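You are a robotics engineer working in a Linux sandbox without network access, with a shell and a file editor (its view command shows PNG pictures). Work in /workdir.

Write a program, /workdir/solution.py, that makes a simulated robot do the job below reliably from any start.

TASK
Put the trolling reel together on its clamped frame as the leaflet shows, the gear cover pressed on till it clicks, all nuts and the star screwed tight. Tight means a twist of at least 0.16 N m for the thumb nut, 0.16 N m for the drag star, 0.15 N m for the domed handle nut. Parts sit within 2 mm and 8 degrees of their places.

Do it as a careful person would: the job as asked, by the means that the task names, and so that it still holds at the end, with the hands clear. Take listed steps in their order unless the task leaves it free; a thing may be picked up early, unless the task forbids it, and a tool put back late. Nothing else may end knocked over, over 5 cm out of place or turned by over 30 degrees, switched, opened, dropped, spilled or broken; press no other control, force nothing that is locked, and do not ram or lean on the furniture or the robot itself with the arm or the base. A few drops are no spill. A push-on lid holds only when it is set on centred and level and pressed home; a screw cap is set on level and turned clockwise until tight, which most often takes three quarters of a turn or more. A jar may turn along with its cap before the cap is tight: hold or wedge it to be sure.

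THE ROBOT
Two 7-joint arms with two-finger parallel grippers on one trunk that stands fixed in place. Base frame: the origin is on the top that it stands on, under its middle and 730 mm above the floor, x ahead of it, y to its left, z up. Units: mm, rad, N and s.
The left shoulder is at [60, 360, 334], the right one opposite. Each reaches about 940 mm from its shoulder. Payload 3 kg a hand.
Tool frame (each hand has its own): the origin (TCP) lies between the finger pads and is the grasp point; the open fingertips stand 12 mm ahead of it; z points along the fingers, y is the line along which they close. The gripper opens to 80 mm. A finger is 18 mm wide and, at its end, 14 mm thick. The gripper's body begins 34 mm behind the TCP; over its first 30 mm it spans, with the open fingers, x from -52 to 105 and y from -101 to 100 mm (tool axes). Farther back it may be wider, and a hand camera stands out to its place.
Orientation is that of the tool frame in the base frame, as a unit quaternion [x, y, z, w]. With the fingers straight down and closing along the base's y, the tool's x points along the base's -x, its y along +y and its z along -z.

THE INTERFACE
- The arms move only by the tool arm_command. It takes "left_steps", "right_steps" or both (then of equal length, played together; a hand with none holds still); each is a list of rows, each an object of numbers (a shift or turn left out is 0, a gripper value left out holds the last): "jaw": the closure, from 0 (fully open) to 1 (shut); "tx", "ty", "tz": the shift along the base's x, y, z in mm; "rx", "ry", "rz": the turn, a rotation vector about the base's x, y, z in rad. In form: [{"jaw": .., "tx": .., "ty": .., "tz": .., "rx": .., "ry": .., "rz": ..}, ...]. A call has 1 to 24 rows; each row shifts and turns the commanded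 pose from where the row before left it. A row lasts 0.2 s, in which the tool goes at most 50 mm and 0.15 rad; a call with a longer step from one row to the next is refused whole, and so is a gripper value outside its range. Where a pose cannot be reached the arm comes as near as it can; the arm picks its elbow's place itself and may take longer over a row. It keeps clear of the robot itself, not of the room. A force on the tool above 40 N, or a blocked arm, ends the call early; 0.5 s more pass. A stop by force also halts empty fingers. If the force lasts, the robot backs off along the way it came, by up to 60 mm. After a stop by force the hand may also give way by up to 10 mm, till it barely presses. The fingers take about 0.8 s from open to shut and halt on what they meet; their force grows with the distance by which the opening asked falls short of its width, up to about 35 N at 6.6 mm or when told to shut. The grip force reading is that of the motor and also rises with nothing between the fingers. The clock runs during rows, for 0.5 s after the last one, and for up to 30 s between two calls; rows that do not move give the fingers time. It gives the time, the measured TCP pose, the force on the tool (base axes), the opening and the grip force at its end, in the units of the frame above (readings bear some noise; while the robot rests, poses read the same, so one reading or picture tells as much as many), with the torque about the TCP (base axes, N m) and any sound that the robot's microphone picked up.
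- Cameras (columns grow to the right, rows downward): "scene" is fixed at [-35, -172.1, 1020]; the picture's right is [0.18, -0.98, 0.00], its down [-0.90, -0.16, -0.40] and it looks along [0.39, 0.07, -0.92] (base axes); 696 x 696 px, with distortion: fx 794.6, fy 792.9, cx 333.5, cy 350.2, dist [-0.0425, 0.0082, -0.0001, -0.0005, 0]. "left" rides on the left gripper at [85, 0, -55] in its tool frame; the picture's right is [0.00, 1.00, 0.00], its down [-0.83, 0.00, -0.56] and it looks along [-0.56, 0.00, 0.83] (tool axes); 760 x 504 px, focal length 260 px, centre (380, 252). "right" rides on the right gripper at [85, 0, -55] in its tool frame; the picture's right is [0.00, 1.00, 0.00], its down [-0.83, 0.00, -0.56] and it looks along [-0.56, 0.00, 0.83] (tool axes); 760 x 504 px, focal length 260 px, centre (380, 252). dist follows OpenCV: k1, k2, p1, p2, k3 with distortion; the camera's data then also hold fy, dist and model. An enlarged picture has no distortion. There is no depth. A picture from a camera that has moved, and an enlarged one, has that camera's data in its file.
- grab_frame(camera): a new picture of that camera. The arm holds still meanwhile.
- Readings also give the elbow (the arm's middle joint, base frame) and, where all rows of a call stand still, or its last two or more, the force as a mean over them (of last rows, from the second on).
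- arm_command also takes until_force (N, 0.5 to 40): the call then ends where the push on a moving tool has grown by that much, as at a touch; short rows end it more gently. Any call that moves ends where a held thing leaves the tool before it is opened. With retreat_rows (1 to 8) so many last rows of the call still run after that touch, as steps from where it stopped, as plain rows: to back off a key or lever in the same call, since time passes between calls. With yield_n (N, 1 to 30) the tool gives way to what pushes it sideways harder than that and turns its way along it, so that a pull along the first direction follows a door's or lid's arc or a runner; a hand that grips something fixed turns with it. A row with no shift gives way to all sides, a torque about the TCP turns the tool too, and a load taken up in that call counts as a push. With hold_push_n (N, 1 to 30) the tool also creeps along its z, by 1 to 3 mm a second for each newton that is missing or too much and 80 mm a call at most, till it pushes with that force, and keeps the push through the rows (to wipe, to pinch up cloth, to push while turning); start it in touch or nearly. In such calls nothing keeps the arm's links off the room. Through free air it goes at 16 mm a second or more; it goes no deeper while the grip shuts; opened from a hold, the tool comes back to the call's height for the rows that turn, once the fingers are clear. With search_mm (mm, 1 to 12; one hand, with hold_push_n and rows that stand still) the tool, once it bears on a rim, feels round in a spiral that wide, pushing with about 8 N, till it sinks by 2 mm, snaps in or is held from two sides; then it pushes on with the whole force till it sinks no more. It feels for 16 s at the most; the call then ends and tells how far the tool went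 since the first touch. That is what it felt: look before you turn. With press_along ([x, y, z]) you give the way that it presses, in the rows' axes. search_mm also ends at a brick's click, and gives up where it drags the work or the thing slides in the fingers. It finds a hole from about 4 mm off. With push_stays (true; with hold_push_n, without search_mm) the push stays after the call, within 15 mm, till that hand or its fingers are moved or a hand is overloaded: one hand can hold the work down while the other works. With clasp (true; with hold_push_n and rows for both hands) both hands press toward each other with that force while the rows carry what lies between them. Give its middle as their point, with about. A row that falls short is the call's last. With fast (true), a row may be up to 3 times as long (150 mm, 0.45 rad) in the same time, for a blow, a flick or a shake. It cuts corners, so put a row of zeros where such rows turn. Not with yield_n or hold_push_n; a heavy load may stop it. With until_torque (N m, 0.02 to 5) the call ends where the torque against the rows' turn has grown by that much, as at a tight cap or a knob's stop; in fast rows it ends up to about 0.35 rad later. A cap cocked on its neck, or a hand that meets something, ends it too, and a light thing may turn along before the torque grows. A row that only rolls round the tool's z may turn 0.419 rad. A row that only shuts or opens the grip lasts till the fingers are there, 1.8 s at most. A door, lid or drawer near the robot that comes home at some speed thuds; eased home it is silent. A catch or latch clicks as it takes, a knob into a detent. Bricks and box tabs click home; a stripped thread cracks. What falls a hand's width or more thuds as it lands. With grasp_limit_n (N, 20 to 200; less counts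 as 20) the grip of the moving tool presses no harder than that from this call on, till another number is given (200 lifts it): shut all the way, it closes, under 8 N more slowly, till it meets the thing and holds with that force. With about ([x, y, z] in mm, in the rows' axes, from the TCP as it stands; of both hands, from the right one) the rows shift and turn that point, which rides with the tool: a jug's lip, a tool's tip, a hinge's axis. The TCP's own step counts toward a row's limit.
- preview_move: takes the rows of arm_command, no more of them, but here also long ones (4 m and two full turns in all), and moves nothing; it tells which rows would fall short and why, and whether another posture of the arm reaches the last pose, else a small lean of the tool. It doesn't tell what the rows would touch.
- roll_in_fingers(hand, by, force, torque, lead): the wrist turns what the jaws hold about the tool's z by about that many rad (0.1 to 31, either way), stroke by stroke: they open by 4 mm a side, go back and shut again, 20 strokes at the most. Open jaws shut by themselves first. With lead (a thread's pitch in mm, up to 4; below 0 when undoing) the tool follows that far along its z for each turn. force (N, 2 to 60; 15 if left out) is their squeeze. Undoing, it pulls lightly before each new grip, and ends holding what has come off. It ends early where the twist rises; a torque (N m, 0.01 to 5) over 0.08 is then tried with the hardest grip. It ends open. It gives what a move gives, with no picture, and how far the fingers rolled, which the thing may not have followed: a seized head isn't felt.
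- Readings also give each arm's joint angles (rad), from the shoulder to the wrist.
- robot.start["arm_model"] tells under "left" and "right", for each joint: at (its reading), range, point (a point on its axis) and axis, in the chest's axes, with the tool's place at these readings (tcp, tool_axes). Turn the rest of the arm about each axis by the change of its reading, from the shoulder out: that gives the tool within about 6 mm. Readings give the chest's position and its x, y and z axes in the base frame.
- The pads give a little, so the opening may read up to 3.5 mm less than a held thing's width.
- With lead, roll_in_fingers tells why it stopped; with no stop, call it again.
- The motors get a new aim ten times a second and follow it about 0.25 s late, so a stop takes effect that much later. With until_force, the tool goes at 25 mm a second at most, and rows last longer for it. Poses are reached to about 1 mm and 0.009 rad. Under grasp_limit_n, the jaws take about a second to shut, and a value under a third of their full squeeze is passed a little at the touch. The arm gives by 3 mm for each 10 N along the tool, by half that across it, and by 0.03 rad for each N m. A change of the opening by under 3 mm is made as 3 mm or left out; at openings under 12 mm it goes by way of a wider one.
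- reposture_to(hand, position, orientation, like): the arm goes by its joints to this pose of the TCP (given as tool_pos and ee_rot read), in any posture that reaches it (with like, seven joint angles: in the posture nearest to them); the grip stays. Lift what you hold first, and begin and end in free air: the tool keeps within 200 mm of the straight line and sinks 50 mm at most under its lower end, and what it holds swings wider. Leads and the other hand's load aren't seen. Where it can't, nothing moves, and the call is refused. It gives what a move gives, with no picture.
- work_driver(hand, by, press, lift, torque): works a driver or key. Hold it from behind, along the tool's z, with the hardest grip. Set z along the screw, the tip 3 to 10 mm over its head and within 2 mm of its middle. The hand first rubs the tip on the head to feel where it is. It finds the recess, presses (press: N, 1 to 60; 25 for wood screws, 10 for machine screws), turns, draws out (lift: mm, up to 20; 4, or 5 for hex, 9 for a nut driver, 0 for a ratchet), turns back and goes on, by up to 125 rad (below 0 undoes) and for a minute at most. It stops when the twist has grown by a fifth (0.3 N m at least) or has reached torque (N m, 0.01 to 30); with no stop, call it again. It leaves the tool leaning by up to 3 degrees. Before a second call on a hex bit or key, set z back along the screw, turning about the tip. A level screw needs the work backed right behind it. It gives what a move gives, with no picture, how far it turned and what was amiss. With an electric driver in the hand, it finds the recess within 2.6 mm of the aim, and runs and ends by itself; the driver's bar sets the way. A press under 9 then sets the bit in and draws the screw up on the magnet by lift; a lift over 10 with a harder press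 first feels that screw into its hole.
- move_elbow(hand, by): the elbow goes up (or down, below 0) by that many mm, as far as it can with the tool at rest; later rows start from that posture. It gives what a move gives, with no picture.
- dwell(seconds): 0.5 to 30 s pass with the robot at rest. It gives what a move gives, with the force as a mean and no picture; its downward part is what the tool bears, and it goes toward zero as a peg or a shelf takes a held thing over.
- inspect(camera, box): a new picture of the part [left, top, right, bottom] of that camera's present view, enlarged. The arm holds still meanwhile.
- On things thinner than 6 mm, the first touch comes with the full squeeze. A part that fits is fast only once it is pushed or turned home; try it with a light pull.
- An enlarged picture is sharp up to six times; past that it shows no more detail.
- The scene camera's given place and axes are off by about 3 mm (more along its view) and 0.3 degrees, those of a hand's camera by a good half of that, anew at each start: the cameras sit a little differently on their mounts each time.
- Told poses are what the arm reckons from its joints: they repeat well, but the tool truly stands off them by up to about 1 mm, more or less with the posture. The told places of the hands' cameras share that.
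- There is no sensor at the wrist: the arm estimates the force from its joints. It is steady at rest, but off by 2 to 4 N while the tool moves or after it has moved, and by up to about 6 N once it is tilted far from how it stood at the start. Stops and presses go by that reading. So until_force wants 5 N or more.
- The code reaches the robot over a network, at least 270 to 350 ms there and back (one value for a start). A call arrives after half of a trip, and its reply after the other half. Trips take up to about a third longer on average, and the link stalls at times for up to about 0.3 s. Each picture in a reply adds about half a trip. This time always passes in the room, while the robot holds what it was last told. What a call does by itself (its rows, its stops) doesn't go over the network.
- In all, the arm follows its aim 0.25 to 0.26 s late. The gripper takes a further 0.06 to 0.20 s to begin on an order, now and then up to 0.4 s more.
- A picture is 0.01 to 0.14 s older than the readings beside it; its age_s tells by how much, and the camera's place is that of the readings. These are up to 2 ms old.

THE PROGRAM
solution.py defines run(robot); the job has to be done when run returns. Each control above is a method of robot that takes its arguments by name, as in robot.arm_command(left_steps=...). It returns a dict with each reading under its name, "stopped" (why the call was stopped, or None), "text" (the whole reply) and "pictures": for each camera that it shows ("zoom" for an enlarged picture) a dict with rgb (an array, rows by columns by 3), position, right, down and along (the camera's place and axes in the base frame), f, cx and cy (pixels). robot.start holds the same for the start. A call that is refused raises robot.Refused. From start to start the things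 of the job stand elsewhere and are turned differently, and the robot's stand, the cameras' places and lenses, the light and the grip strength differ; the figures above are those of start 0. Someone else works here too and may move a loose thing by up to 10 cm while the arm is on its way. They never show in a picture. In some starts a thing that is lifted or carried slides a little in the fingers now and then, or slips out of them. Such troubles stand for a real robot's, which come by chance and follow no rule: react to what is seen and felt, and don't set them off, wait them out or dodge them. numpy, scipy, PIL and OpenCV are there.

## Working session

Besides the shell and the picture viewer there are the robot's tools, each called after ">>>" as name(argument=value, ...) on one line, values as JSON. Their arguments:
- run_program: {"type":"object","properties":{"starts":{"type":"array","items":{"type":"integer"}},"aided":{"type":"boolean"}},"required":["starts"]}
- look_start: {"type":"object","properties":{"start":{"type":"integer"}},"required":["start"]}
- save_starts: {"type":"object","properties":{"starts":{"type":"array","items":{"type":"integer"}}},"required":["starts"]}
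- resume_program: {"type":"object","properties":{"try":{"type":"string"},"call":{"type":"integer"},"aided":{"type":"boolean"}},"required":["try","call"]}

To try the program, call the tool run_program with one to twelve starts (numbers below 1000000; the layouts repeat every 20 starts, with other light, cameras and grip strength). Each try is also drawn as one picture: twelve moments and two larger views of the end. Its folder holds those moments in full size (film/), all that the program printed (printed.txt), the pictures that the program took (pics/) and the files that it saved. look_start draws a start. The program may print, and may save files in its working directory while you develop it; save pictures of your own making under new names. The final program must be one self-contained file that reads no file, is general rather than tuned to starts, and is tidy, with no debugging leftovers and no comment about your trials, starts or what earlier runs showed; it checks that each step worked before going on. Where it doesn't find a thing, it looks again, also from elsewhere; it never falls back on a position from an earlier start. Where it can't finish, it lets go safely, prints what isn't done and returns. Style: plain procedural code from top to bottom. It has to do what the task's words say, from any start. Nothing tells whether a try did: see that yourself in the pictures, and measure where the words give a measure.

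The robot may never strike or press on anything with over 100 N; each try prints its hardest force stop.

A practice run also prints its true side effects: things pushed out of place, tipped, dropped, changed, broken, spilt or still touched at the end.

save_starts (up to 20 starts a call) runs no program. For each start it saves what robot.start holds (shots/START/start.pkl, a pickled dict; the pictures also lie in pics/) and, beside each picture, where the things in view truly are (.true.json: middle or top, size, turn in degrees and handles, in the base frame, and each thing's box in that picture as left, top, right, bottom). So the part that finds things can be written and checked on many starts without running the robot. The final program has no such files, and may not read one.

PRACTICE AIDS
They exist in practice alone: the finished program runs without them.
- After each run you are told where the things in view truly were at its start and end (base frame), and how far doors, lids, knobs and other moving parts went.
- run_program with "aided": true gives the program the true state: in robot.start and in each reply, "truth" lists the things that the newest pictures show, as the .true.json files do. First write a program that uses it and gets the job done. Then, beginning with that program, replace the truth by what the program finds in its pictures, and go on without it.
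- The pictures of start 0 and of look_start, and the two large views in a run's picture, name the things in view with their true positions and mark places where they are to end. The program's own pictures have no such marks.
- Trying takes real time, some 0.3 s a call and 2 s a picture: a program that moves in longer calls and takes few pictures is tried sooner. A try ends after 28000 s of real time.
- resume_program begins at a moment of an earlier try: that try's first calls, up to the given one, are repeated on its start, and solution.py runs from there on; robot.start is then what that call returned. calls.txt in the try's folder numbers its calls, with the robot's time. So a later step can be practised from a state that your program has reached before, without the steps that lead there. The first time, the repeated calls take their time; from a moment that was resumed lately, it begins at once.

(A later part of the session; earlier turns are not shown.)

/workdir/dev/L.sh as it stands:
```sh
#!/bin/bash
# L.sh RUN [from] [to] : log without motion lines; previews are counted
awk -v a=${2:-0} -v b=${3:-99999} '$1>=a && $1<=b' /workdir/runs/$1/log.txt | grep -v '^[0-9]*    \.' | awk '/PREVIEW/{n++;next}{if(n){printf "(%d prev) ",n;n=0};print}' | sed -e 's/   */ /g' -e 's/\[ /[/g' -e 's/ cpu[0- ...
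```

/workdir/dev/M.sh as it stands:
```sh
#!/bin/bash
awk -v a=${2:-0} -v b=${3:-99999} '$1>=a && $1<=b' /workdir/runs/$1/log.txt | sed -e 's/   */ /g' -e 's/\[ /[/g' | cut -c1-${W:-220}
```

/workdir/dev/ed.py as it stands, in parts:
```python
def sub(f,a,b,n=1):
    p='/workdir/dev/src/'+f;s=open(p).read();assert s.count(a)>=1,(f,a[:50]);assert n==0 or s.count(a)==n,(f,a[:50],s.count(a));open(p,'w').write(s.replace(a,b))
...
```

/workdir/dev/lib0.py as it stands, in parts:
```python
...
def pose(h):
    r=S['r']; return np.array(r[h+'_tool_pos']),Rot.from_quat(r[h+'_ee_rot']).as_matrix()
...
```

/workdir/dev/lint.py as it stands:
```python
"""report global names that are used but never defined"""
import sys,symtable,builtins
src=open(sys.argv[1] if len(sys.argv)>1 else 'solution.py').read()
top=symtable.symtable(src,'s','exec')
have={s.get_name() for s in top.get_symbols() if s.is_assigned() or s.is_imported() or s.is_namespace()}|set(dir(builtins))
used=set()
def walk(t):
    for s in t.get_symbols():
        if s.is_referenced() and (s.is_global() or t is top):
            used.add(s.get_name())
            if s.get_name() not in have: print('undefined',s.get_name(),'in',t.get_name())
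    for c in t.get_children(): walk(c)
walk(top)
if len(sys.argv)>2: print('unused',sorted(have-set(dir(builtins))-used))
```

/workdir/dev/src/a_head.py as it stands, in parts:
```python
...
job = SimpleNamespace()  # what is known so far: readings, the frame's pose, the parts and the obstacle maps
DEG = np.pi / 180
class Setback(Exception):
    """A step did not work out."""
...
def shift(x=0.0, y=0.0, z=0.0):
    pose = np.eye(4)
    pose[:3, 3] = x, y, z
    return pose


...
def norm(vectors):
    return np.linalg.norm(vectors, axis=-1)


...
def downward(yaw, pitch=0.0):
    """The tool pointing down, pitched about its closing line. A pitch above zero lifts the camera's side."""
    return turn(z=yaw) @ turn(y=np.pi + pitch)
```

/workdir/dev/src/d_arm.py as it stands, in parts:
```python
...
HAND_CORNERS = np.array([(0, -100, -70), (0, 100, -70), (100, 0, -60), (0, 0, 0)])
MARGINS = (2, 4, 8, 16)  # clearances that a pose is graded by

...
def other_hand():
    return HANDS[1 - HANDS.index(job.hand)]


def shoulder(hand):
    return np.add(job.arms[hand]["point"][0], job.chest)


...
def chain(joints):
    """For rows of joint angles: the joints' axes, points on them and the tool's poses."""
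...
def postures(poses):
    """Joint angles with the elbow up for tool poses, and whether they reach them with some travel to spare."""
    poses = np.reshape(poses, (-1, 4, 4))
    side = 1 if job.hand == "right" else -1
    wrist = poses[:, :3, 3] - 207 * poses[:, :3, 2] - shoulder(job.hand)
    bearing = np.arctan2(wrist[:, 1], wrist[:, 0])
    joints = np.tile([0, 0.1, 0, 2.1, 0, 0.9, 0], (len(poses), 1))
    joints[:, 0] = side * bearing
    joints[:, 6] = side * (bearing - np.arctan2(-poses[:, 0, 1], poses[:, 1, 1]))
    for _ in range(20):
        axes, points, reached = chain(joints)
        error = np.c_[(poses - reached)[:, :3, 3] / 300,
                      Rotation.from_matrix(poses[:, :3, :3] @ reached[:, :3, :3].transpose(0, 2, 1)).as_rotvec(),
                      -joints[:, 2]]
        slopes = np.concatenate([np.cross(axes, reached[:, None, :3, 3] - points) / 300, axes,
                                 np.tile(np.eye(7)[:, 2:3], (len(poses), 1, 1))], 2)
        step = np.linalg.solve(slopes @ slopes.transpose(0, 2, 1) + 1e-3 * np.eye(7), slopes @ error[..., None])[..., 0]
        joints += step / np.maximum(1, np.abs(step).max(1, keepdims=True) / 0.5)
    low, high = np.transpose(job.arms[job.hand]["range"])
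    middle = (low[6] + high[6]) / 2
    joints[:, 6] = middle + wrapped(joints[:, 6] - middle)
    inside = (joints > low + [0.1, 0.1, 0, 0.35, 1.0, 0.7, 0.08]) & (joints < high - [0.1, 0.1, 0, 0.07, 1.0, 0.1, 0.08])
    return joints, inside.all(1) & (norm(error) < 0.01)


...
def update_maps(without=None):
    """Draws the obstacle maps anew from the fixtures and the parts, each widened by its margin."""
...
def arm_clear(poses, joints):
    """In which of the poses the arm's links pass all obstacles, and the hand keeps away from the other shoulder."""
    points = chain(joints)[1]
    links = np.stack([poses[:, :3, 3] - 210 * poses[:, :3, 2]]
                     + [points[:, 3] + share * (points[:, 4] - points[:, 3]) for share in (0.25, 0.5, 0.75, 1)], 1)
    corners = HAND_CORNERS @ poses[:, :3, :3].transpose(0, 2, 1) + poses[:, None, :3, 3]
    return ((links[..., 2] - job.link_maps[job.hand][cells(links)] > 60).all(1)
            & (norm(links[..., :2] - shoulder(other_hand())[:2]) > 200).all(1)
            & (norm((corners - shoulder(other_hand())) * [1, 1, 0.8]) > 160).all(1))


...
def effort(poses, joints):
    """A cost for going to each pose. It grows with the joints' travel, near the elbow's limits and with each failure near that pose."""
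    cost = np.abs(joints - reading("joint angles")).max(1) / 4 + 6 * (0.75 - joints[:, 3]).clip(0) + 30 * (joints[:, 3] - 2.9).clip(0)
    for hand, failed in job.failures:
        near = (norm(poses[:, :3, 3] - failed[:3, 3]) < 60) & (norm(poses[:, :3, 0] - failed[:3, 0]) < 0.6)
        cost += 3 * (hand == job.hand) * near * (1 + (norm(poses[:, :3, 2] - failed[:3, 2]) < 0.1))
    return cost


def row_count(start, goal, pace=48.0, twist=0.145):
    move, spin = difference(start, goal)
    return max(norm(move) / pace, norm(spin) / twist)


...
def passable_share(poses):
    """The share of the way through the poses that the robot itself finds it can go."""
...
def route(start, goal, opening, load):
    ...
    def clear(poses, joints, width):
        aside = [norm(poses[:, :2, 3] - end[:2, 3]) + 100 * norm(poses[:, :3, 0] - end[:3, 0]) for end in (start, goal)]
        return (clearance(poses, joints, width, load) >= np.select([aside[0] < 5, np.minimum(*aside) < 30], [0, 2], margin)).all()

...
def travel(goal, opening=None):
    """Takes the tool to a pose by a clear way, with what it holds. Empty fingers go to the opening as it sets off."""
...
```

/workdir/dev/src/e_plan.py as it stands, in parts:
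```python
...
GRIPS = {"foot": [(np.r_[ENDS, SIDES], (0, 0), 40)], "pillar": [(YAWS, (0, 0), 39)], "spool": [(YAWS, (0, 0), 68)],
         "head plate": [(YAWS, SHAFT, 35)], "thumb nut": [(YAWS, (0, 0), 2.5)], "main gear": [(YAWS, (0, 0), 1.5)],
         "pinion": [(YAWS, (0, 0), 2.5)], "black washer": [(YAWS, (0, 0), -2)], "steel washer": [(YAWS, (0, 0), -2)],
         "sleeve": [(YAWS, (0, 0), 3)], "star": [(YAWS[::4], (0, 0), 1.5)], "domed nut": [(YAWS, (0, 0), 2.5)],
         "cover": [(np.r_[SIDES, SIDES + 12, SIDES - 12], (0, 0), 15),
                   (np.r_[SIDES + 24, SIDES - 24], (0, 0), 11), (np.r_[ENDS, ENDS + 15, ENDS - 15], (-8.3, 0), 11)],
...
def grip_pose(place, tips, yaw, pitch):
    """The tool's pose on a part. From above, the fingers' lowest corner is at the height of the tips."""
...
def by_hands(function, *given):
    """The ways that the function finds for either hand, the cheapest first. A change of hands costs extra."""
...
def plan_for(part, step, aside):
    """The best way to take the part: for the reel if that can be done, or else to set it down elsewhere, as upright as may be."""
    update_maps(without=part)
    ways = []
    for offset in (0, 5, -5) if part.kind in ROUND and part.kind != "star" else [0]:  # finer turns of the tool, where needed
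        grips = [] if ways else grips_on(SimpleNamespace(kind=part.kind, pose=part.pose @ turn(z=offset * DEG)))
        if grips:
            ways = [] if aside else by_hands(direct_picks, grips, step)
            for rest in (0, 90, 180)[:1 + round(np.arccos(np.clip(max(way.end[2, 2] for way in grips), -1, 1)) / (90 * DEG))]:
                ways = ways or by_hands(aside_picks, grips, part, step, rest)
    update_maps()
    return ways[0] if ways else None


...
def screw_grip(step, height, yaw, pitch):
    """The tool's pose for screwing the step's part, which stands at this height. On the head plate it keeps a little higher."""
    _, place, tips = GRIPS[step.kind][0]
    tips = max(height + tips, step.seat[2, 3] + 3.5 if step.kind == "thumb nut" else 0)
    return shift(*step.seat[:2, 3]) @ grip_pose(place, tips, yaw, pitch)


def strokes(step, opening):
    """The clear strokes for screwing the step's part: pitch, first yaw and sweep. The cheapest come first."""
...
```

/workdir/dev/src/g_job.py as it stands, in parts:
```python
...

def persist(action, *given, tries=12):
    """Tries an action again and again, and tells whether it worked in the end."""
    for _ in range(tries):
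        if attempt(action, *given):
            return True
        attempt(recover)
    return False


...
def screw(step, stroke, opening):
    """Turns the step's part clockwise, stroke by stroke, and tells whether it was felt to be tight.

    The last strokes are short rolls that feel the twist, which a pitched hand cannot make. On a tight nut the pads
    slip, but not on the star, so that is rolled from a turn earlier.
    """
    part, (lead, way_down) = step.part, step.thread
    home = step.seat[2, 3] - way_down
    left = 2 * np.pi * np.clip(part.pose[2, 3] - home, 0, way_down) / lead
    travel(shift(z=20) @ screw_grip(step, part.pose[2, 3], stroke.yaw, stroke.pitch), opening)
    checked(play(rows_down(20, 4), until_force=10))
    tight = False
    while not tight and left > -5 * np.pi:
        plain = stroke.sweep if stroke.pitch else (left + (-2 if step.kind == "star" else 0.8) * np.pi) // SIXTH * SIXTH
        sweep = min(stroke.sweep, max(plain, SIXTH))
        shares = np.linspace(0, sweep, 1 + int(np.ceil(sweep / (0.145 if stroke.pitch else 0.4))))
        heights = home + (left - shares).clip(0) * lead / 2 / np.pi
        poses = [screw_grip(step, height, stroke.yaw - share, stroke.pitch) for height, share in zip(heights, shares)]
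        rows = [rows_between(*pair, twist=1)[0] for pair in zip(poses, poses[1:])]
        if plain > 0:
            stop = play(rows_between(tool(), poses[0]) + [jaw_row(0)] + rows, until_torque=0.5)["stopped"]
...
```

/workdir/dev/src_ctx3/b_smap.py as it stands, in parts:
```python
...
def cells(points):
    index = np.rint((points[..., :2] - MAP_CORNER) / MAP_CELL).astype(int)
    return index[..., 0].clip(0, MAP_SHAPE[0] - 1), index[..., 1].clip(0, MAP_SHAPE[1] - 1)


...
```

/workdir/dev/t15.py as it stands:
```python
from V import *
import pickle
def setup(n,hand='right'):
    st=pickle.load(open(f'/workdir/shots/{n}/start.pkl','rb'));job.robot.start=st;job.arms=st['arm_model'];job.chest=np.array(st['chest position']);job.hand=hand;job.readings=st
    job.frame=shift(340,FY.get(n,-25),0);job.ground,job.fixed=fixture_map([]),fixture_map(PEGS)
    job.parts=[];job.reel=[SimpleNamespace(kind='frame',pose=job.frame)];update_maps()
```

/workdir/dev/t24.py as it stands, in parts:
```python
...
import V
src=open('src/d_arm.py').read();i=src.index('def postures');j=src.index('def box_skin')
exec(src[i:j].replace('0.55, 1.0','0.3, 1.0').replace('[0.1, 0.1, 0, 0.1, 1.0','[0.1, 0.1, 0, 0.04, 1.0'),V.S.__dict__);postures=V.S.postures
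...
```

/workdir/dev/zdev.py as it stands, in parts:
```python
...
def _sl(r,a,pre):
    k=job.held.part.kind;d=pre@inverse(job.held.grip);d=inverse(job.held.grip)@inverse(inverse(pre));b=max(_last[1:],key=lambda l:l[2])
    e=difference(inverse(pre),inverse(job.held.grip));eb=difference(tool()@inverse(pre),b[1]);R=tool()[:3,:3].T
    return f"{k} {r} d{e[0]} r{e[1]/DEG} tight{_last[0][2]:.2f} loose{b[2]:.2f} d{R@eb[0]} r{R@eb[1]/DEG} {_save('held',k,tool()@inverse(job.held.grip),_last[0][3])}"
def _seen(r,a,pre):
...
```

```bash
cd /workdir/dev; export OMP_NUM_THREADS=1; cat > t35.py <<'E'
from t15 import *
setup(6,'right')
for r,z,p in((211,20,0),(237,60,0),(262,115,0),(267,180,0),(193,50,15),(176,50,30),(180,50,30),(150,50,45),(130,50,45),(115,50,45),(115,50,60),(238,112,10),(238,112,15),(238,132,15),(238,132,20)):
    j,ok=postures(shift(60+r,-360,z)@downward(0,p*DEG));print(r,z,p,j[0],ok,row_count(chain(j)[2][0],shift(60+r,-360,z)@downward(0,p*DEG)).round(2))
E
python3 t35.py; W=200 ./M.sh 028_start70 1027 1075 | grep -v PREV | head -24
```

```text
211 20 0 [ 0.    0.26 -0.    3.19  0.   -0.31  0.  ] [False] 0.0
237 60 0 [ 0.   -0.03  0.    3.19  0.   -0.02 -0.  ] [False] 0.0
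262 115 0 [ 0.   -0.34 -0.    3.15  0.    0.33  0.  ] [False] 0.0
267 180 0 [ 0.   -0.65 -0.    3.12  0.    0.67  0.  ] [False] 0.0
193 50 15 [ 0.   -0.05 -0.    3.16  0.    0.3   0.  ] [False] 0.0
176 50 30 [ 0.    0.02 -0.    3.04  0.    0.61  0.  ] [False] 0.0
180 50 30 [0.   0.02 0.   3.03 0.   0.62 0.  ] [False] 0.0
150 50 45 [ 0.    0.14 -0.    2.93  0.    0.86  0.  ] [ True] 0.0
130 50 45 [ 0.    0.11 -0.    2.99  0.    0.82  0.  ] [False] 0.0
115 50 45 [0.   0.09 0.   3.04 0.   0.8  0.  ] [False] 0.0
115 50 60 [-0.    0.29  0.    2.86  0.    1.05  0.  ] [ True] 0.0
238 112 10 [ 0.   -0.34 -0.    3.11  0.    0.54  0.  ] [False] 0.0
238 112 15 [ 0.   -0.3   0.    3.06  0.    0.64  0.  ] [False] 0.0
238 132 15 [ 0.   -0.39 -0.    3.05  0.    0.74  0.  ] [False] 0.0
238 132 20 [ 0.   -0.33 -0.    2.99  0.    0.83  0.  ] [False] 0.0
1027 . l arm [341.2 -336. 104.4] y60.0 t44.9 F [0. 0.4 -1.2] Tz0.08 w 80.0 q3 0.24 q7 1.25 
1027 seen_on_reel thumb nut off[0.6 0.1 -0.2] [290.7 -425. 98.8] y-13.9 t2.5 s0.75 next0.30 o27 thumb nut[289.0, -425.0, 106.0]y123.0t0; cpu0.4
1027 SETBACK do_step do_step/tighten/tighten/screw/travel/travel/route : there is no clear way for the hand
1038 . l arm [340.8 -336.7 129.9] y60.0 t44.9 F [0.7 2. -1.3] Tz0.09 w 80.0 q3 0.23 q7 1.29 
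1038 recover lost[] cpu0.0
1040 . l arm [340.5 -336.3 148.8] y60.0 t44.9 F [-0.5 1.5 -3.8] Tz0.34 w 80.0 q3 0.20 q7 1.31 
1042 . l arm [291. -322.1 150.1] y90.5 t45.2 F [0.5 2. -2.7] Tz0.10 w 80.0 q3 0.38 q7 1.22 
1043 . l arm [289.7 -321.6 104.2] y89.7 t45.1 F [2. 2.1 -3.5] Tz-0.02 w 80.0 q3 0.38 q7 0.93 
1046 . l arm [289.3 -321.4 150. ] y89.7 t45.0 F [0.4 1.8 -3. ] Tz0.01 w 80.0 q3 0.39 q7 1.23 
1048 . l arm [342.1 -336.4 150. ] y60.1 t44.7 F [1.1 1. -2.6] Tz-0.10 w 80.0 q3 0.22 q7 1.32 
1049 . l arm [341.9 -335.9 104.2] y60.0 t45.2 F [-1.2 1.3 -1.6] Tz0.12 w 80.0 q3 0.25 q7 1.24 
1049 seen_on_reel thumb nut off[0.6 0.4 0.2] [290.6 -424.8 99.2] y-14.8 t2.7 s0.77 next0.31 o28 thumb nut[289.0, -425.0, 106.0]y123.0t0; cpu0.4
1055 . l arm [341.9 -335.4 221.6] y60.2 t45.0 F [-0.2 1.7 -2.6] Tz0.13 w 80.0 q3 0.21 q7 1.43 
1062 . l arm [624.9 476.9 361.1] y70.4 t24.5 F [0.7 1.5 -2.8] Tz-0.14 w 80.0 q3 -0.40 q7 0.63 
1066 . l arm [95. 758.3 399.5] y85.1 t0.3 F [-0.3 1.5 -0.9] Tz0.07 w 80.0 q3 -0.70 q7 0.39 
1068 . l mov [95.8 758.3 399.5] y84.9 t0.3 F [0. 1.2 -1. ] Tz-0.02 w 80.0 q3 -0.39 q7 0.19 left OOR: row 1
1071 . r arm [-193.6 -904.7 349.9] y-115.1 t0.3 F [1.1 -0.1 -1.4] Tz-0.17 w 29.4 q3 -0.92 q7 -0.13 
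```

```bash
cd /workdir/dev; W=170 ./M.sh 028_start70 1078 1125 | grep -v PREV | cut -c1-150;  W=250 ./M.sh 028_start70 1540 1571; W=250 ./M.sh 028_start70 1690 1713; W=150 ./L.sh 028_start70 1570 1900 | grep seen
```

```text
1080 . r arm [291.8 -425.4 142. ] y160.5 t25.0 F [0.6 0.9 -1.7] Tz-0.21 w 29.4 q3 -0.08 q7 -3.09 
1082 . r arm [293.5 -426.6 137. ] y159.8 t25.1 F [0.3 3. -0.6] Tz-0.04 w 29.4 q3 -0.08 q7 -3.09 
1083 . r arm until_for=10 [293.8 -426.8 116.7] y159.8 t25.1 F [0.8 1. 1.2] Tz-0.14 w 29.4 q3 -0.09 q7 -3.09 
1085 . r arm until_tor=0.5 [292.2 -427.7 116.9] y139.9 t24.9 F [1.5 -2.9 0.4] Tz-0.09 w 20.8 q3 -0.13 q7 -2.93 
1088 . r arm [292.6 -426.6 117.1] y160.2 t24.8 F [0.4 1.9 -0.9] Tz-0.04 w 28.8 q3 -0.10 q7 -3.09 
1090 . r arm until_tor=0.5 [292. -427.7 117.4] y140.2 t25.0 F [0.8 -2.3 0.6] Tz-0.14 w 20.8 q3 -0.14 q7 -2.93 
1092 . r arm [293.4 -425.1 117.3] y160.1 t25.0 F [-0.4 0.3 -1.1] Tz-0.22 w 28.8 q3 -0.11 q7 -3.09 
1094 . r arm until_tor=0.5 [292.1 -428. 117.1] y140.2 t24.9 F [0.9 1.7 -0.4] Tz-0.13 w 20.5 q3 -0.15 q7 -2.92 
1096 . r arm [292.9 -426.7 117.4] y160.5 t25.2 F [0.6 0.6 -0.1] Tz-0.25 w 28.5 q3 -0.12 q7 -3.08 
1098 . r arm until_tor=0.5 [292.1 -427.7 117.2] y139.9 t24.7 F [0.1 -2.8 -1.4] Tz-0.19 w 20.5 q3 -0.16 q7 -2.92 
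1100 . r arm [292.6 -426.3 117.2] y159.9 t24.7 F [0.3 1.4 -0.1] Tz-0.07 w 28.5 q3 -0.13 q7 -3.08 
1102 . r arm until_tor=0.5 [292.1 -427.8 117.2] y140.2 t25.3 F [-2.2 -2.5 0.9] Tz-0.08 w 20.8 q3 -0.17 q7 -2.92 
1104 . r arm [292.9 -425.9 117.1] y160.5 t25.3 F [-0.1 2.6 -1.6] Tz-0.05 w 28.8 q3 -0.14 q7 -3.09 
1107 . r arm until_tor=0.5 [292.2 -428.1 117.2] y140.0 t24.7 F [0.6 -3.6 -0.7] Tz-0.15 w 20.5 q3 -0.18 q7 -2.92 
1109 . r arm [293.4 -426.1 117. ] y160.0 t24.9 F [-0.7 2. -0.6] Tz-0.19 w 28.5 q3 -0.15 q7 -3.07 
1111 . r arm until_tor=0.5 [291.8 -427.7 117.3] y140.1 t25.0 F [0.2 2.4 -1. ] Tz-0.13 w 20.5 q3 -0.20 q7 -2.93 
1113 . r arm [293.4 -426.4 117.6] y160.3 t24.6 F [1.4 2.3 -1. ] Tz-0.16 w 28.5 q3 -0.16 q7 -3.08 
1115 . r arm until_tor=0.5 [291.5 -427.4 117.3] y140.1 t25.4 F [-1.2 3. 2. ] Tz-0.06 w 20.8 q3 -0.21 q7 -2.92 
1117 . r arm [292.5 -426.1 117.2] y160.0 t25.3 F [0.5 0.5 -0.7] Tz-0.22 w 28.8 q3 -0.17 q7 -3.08 
1119 . r arm until_tor=0.5 [291.7 -427.7 117.3] y140.4 t25.2 F [-1.5 2.7 0.4] Tz-0.21 w 20.5 q3 -0.21 q7 -2.92 
1121 . r arm [293.2 -426.4 117.5] y160.4 t25.2 F [0.7 1.5 -1.1] Tz-0.15 w 28.5 q3 -0.18 q7 -3.08 
1123 . r arm until_tor=0.5 [292.4 -428.1 117.6] y140.1 t24.8 F [3.2 -2.8 2.4] Tz-0.10 w 20.5 q3 -0.23 q7 -2.91 
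1125 . r arm [293. -425.8 116.3] y160.3 t24.7 F [1.3 0.5 0.2] Tz-0.18 w 29.4 q3 -0.19 q7 -3.06 
1541 . r arm [292.3 -426.3 117.1] y160.3 t25.0 F [-0.3 2. -0.8] Tz-0.16 w 28.5 q3 -0.50 q7 -3.00 
1544 . r arm until_tor=0.5 [293.4 -428.9 118.2] y140.3 t25.1 F [-0.1 -3.2 -0.2] Tz-0.13 w 20.2 q3 -0.55 q7 -2.84 
1546 . r arm [293.5 -426.4 118.1] y159.9 t24.9 F [0.6 2.4 -0.8] Tz-0.14 w 29.1 q3 -0.50 q7 -3.00 
1548 . r arm until_tor=0.5 [292.3 -428.1 116.4] y140.9 t25.0 F [0. -2.2 1.1] Tz0.04 w 20.2 q3 -0.54 q7 -2.84 
1550 . r arm [292.4 -425.7 116.6] y160.4 t25.3 F [0.1 1.1 0.6] Tz-0.25 w 29.4 q3 -0.50 q7 -3.00 
1552 . r arm until_tor=0.5 [292.8 -428.5 117.6] y140.6 t24.7 F [-1.9 -2.8 0.6] Tz0.04 w 20.2 q3 -0.54 q7 -2.84 
1555 . r arm [293.6 -426.3 117.4] y160.3 t25.1 F [0.5 2.1 -1.1] Tz-0.07 w 29.1 q3 -0.51 q7 -3.01 
1557 . r arm until_tor=0.5 [292.5 -428.3 117.6] y140.4 t24.6 F [-1. -2.9 1.1] Tz0.06 w 20.2 q3 -0.54 q7 -2.83 
1560 . r arm [293.2 -425.9 117.6] y160.2 t24.6 F [0.9 1.5 -0.5] Tz-0.09 w 29.1 q3 -0.50 q7 -3.00 
1562 . r arm until_tor=0.5 [291.9 -427.9 116.4] y140.1 t25.2 F [0.4 1.8 0.6] Tz0.13 w 20.2 q3 -0.55 q7 -2.84 
1564 . r arm [292.6 -426.7 116.9] y159.9 t25.2 F [1.1 1.2 -1. ] Tz-0.20 w 29.4 q3 -0.51 q7 -3.00 
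1566 . r arm until_tor=0.5 [293.2 -428.8 116.7] y140.8 t24.7 F [0. -4.6 0.1] Tz-0.02 w 20.2 q3 -0.54 q7 -2.83 
1568 . r arm [293.2 -425.8 116.7] y160.1 t25.2 F [-0.2 1.7 0.5] Tz-0.16 w 29.1 q3 -0.51 q7 -3.00 
1570 . r arm until_tor=0.5 [296.3 -428.6 122.4] y144.6 t24.1 F [1. 2.1 0.1] Tz-0.05 w 0.0 q3 -0.53 q7 -2.86 stopped in row 5 (right hand): the held thing left the tool; ~ is now the measured one
1570 SETBACK do_step do_step/tighten/tighten/screw : the fingers do not get round with the thumb nut
1690 . r arm until_tor=0.5 [292.5 -428.5 117.3] y139.3 t24.9 F [3.1 -0.9 0.1] Tz0.11 w 20.2 q3 -0.13 q7 -2.92 
1693 . r arm [293.1 -426.6 117.2] y159.3 t25.0 F [0.2 1.2 -1. ] Tz-0.17 w 29.1 q3 -0.10 q7 -3.09 
1695 . r arm until_tor=0.5 [292.4 -428.2 117.4] y139.5 t24.6 F [3. -1. -0.4] Tz0.00 w 20.2 q3 -0.14 q7 -2.92 
1697 . r arm [293.2 -425.8 117.6] y159.2 t24.9 F [-0.8 1.3 -1.4] Tz-0.26 w 29.1 q3 -0.11 q7 -3.07 
1699 . r arm until_tor=0.5 [291.2 -427.1 116.6] y139.2 t25.1 F [1.3 4. -0.9] Tz0.06 w 20.2 q3 -0.16 q7 -2.92 
1701 . r arm [292.5 -426.1 116.7] y159.3 t25.0 F [0.8 2.4 -1.1] Tz-0.11 w 29.4 q3 -0.13 q7 -3.08 
1703 . r arm until_tor=0.5 [292.2 -427.9 118. ] y139.4 t25.0 F [-1.2 -1.9 -1.5] Tz-0.01 w 20.2 q3 -0.17 q7 -2.92 
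1705 . r arm [292.8 -426.8 117.9] y159.1 t24.9 F [0.6 1.2 0.9] Tz-0.14 w 29.1 q3 -0.14 q7 -3.08 
1707 . r arm until_tor=0.5 [292.3 -428. 116.8] y139.3 t25.1 F [0.3 -2.3 -0.9] Tz0.00 w 20.2 q3 -0.18 q7 -2.92 
1709 . r arm [292.5 -425.5 116.6] y159.1 t25.1 F [0.4 1.8 -0.3] Tz-0.16 w 29.1 q3 -0.15 q7 -3.07 
1712 . r arm until_tor=0.5 [296.5 -428.9 122.4] y140.1 t24.7 F [-1.2 3.6 0.4] Tz-0.17 w 0.0 q3 -0.19 q7 -2.91 stopped in row 5 (right hand): the held thing left the tool; ~ is now the measured one
1712 SETBACK do_step do_step/tighten/tighten/screw : the fingers do not get round with the thumb nut
1595 seen_on_reel thumb nut off[0.6 -0.3 -5. ] [290.7 -425.5 94. ] y-14.0 t2.4 s0.75 next0.51 o29 thumb nut[289.0, -425.0, 101.0]y125.0t0;
1638 seen_on_reel thumb nut off[0.5 0.4 -4.9] [290.5 -424.8 94.1] y-14.8 t2.3 s0.73 next0.36 o30 thumb nut[289.0, -425.0, 101.0]y125.0t0;
1654 seen_on_reel thumb nut off[0.5 0.5 -4.8] [290.5 -424.7 94.2] y-15.8 t2.7 s0.75 next0.36 o31 thumb nut[289.0, -425.0, 101.0]y125.0t0;
1736 seen_on_reel thumb nut off[0.6 -0.1 -5.3] [290.6 -425.2 93.7] y-13.3 t2.3 s0.74 next0.35 o32 thumb nut[289.0, -425.0, 101.0]y124.0t0;
```

```bash
cd /workdir/dev; python3 - <<'E'
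from ed import *
sub('d_arm.py','MARGINS = (2, 4, 8, 16)','MARGINS = (1, 2, 4, 8, 16)')
sub('d_arm.py','high - [0.1, 0.1, 0, 0.07, 1.0, 0.1, 0.08]','high - [0.1, 0.1, 0, 0.01, 1.0, 0.1, 0.08]')
sub('d_arm.py','''    return ((links[..., 2] - job.link_maps[job.hand][cells(links)] > 60).all(1)
            & (norm(links[..., :2] - shoulder(other_hand())[:2]) > 200).all(1)
''','''    ahead, beside, above = np.moveaxis(links - shoulder(other_hand()), 2, 0)
    return ((links[..., 2] - job.link_maps[job.hand][cells(links)] > 60).all(1)
            & (np.hypot(ahead / np.interp(above, (-100, -15), (200, 260)), beside / 200) > 1).all(1)
''')
sub('d_arm.py','''and the hand keeps away from the other shoulder."""''','''and arm and hand keep away from the other shoulder."""''')
sub('d_arm.py','[0, 2], margin)).all()','[0, 1], margin)).all()')
sub('d_arm.py','''        near = (norm(poses[:, :3, 3] - failed[:3, 3]) < 60) & (norm(poses[:, :3, 0] - failed[:3, 0]) < 0.6)
        cost += 3 * (hand == job.hand) * near * (1 + (norm(poses[:, :3, 2] - failed[:3, 2]) < 0.1))''','''        near, turned_alike, pitched_alike = [norm(poses[:, :3, column] - failed[:3, column]) < most for column, most in ((3, 60), (0, 0.6), (2, 0.1))]
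        cost += (hand == job.hand) * near * (1 + 3 * turned_alike * (1 + pitched_alike))''')
sub('e_plan.py','''    """The tool's pose for screwing the step's part, which stands at this height. On the head plate it keeps a little higher."""
    _, place, tips = GRIPS[step.kind][0]
    tips = max(height + tips, step.seat[2, 3] + 3.5 if step.kind == "thumb nut" else 0)
    return shift(*step.seat[:2, 3]) @ grip_pose(place, tips, yaw, pitch)''','''    """The tool's pose for screwing the step's part, which stands at this height.

    The fingertips keep clear of the handle under the domed nut, and an upright hand passes over the shaft beside a thumb nut.
    """
    _, place, tips = GRIPS[step.kind][0]
    lowest = step.seat[2, 3] + (3.5 if step.kind == "thumb nut" and not pitch else -1 if step.kind == "domed nut" else -10)
    return shift(*step.seat[:2, 3]) @ grip_pose(place, max(height + tips, lowest), yaw, pitch)''')
sub('e_plan.py','''                ways = ways or by_hands(aside_picks, grips, part, step, rest)
    update_maps()
    return ways[0] if ways else None''','''                if not ways or not rest and ways[0].cost > 24:
                    ways += by_hands(aside_picks, grips, part, step, rest)
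    update_maps()
    return min(ways, key=lambda way: way.cost, default=None)''')
sub('g_job.py','def persist(action, *given, tries=12):','def persist(action, *given, tries=16):')
sub('g_job.py','''    travel(shift(z=20) @ screw_grip(step, part.pose[2, 3], stroke.yaw, stroke.pitch), opening)
''','''    travel(shift(z=20) @ screw_grip(step, part.pose[2, 3], stroke.yaw, stroke.pitch), opening)
    if passable_share([screw_grip(step, home, stroke.yaw - share, stroke.pitch) for share in np.linspace(0, stroke.sweep, 12)]) < 1:
        raise Setback(f"the arm cannot get round the {step.kind}")
''')
E
sed -i 's/b=max(_last\[1:\],key=lambda l:l\[2\])/b=max(_last[9:],key=lambda l:l[2])/; s/tight{_last\[0\]\[2\]:.2f}/tight{max(l[2] for l in _last[:9]):.2f}/' zdev.py
export OMP_NUM_THREADS=1; (python3 t16.py 6 0 8 > /tmp/p0.txt 2>&1 & python3 t16.py 10 3 11 > /tmp/p1.txt 2>&1; wait); cat /tmp/p0.txt /tmp/p1.txt
```

```text
6 131s foot(196,-369): r58/40>(329,-590) r-20/10; thumb nut(238,-299): r45/14; stroke r -20 20; stroke l 0 80; stroke r 0 80; pinion(233,-492): r45/27; cover(107,-528): r38/18>(422,-613) r0/7;
0 118s EARLY cover(468,-7) r10>(138,147); thumb nut(86,41): r38/20;
8 109s thumb nut(220,4): r20/9; cover(332,-165): l52/18; handle(218,-140): l20/13;
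10 105s foot(480,-459): r0/13>(466,-459) r20/10; thumb nut(130,-482): r48/14; stroke r -20 20; thumb nut(176,-448): r48/24; stroke l 0 80; stroke r 0 80; pinion(266,-211): r45/21; handle(282,-600)T: r-52/15>(405,-618) r0/5;
3 97s sleeve(205,-551): r30/10; cover(222,-196): l-10/13; handle(225,-484): r30/13>(410,-415) r10/5;
11 126s foot(484,237)T: r-90/15>(123,158) r-45/21>(146,161) r0/3; sleeve(221,-8): r30/10; cover(108,-27): r-20/10;
```

```bash
cd /workdir; ls; ls dev dev/src; wc -l dev/src/*; cat dev/build.sh
```

```text
dev
pics
runs
shots
solution.py
start0
v
dev:
L.sh
M.sh
O.py
V.py
build.sh
e1.py
e10.py
e2.py
e3.py
e4.py
e5.py
e6.py
e7.py
e8.py
e9.py
ed.py
lib0.py
lib1.py
lint.py
mock.py
mont.py
probe_show.py
resume
src
src_ctx3
stats.py
survey1.py
survey2.py
t1.py
t10.py
t11.py
t12.py
t13.py
t14.py
t15.py
t16.py
t17.py
t18.py
t19.py
t2.py
t20.py
t21.py
t22.py
t23.py
t24.py
t25.py
t26.py
t27.py
t28.py
t29.py
t3.py
t30.py
t31.py
t32.py
t33.py
t34.py
t35.py
t4.py
t5.py
t6.py
t7.py
t8.py
t9.py
vt.py
x_probe.py
zdev.py

dev/src:
a_head.py
b_shapes.py
b_smap.py
c_find.py
c_fit.py
d_arm.py
e_plan.py
f_look.py
g_job.py
   77 dev/src/a_head.py
  129 dev/src/b_shapes.py
   49 dev/src/b_smap.py
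  230 dev/src/c_find.py
  103 dev/src/c_fit.py
  327 dev/src/d_arm.py
  247 dev/src/e_plan.py
  163 dev/src/f_look.py
  369 dev/src/g_job.py
 1694 total
#!/bin/bash
# build.sh [extra files]: dev build;  build.sh final
cd /workdir
if [ "$1" = final ]; then cat dev/src/*.py > solution.py; else cat dev/src/*.py dev/zdev.py "$@" > solution.py; fi
python3 dev/lint.py
```

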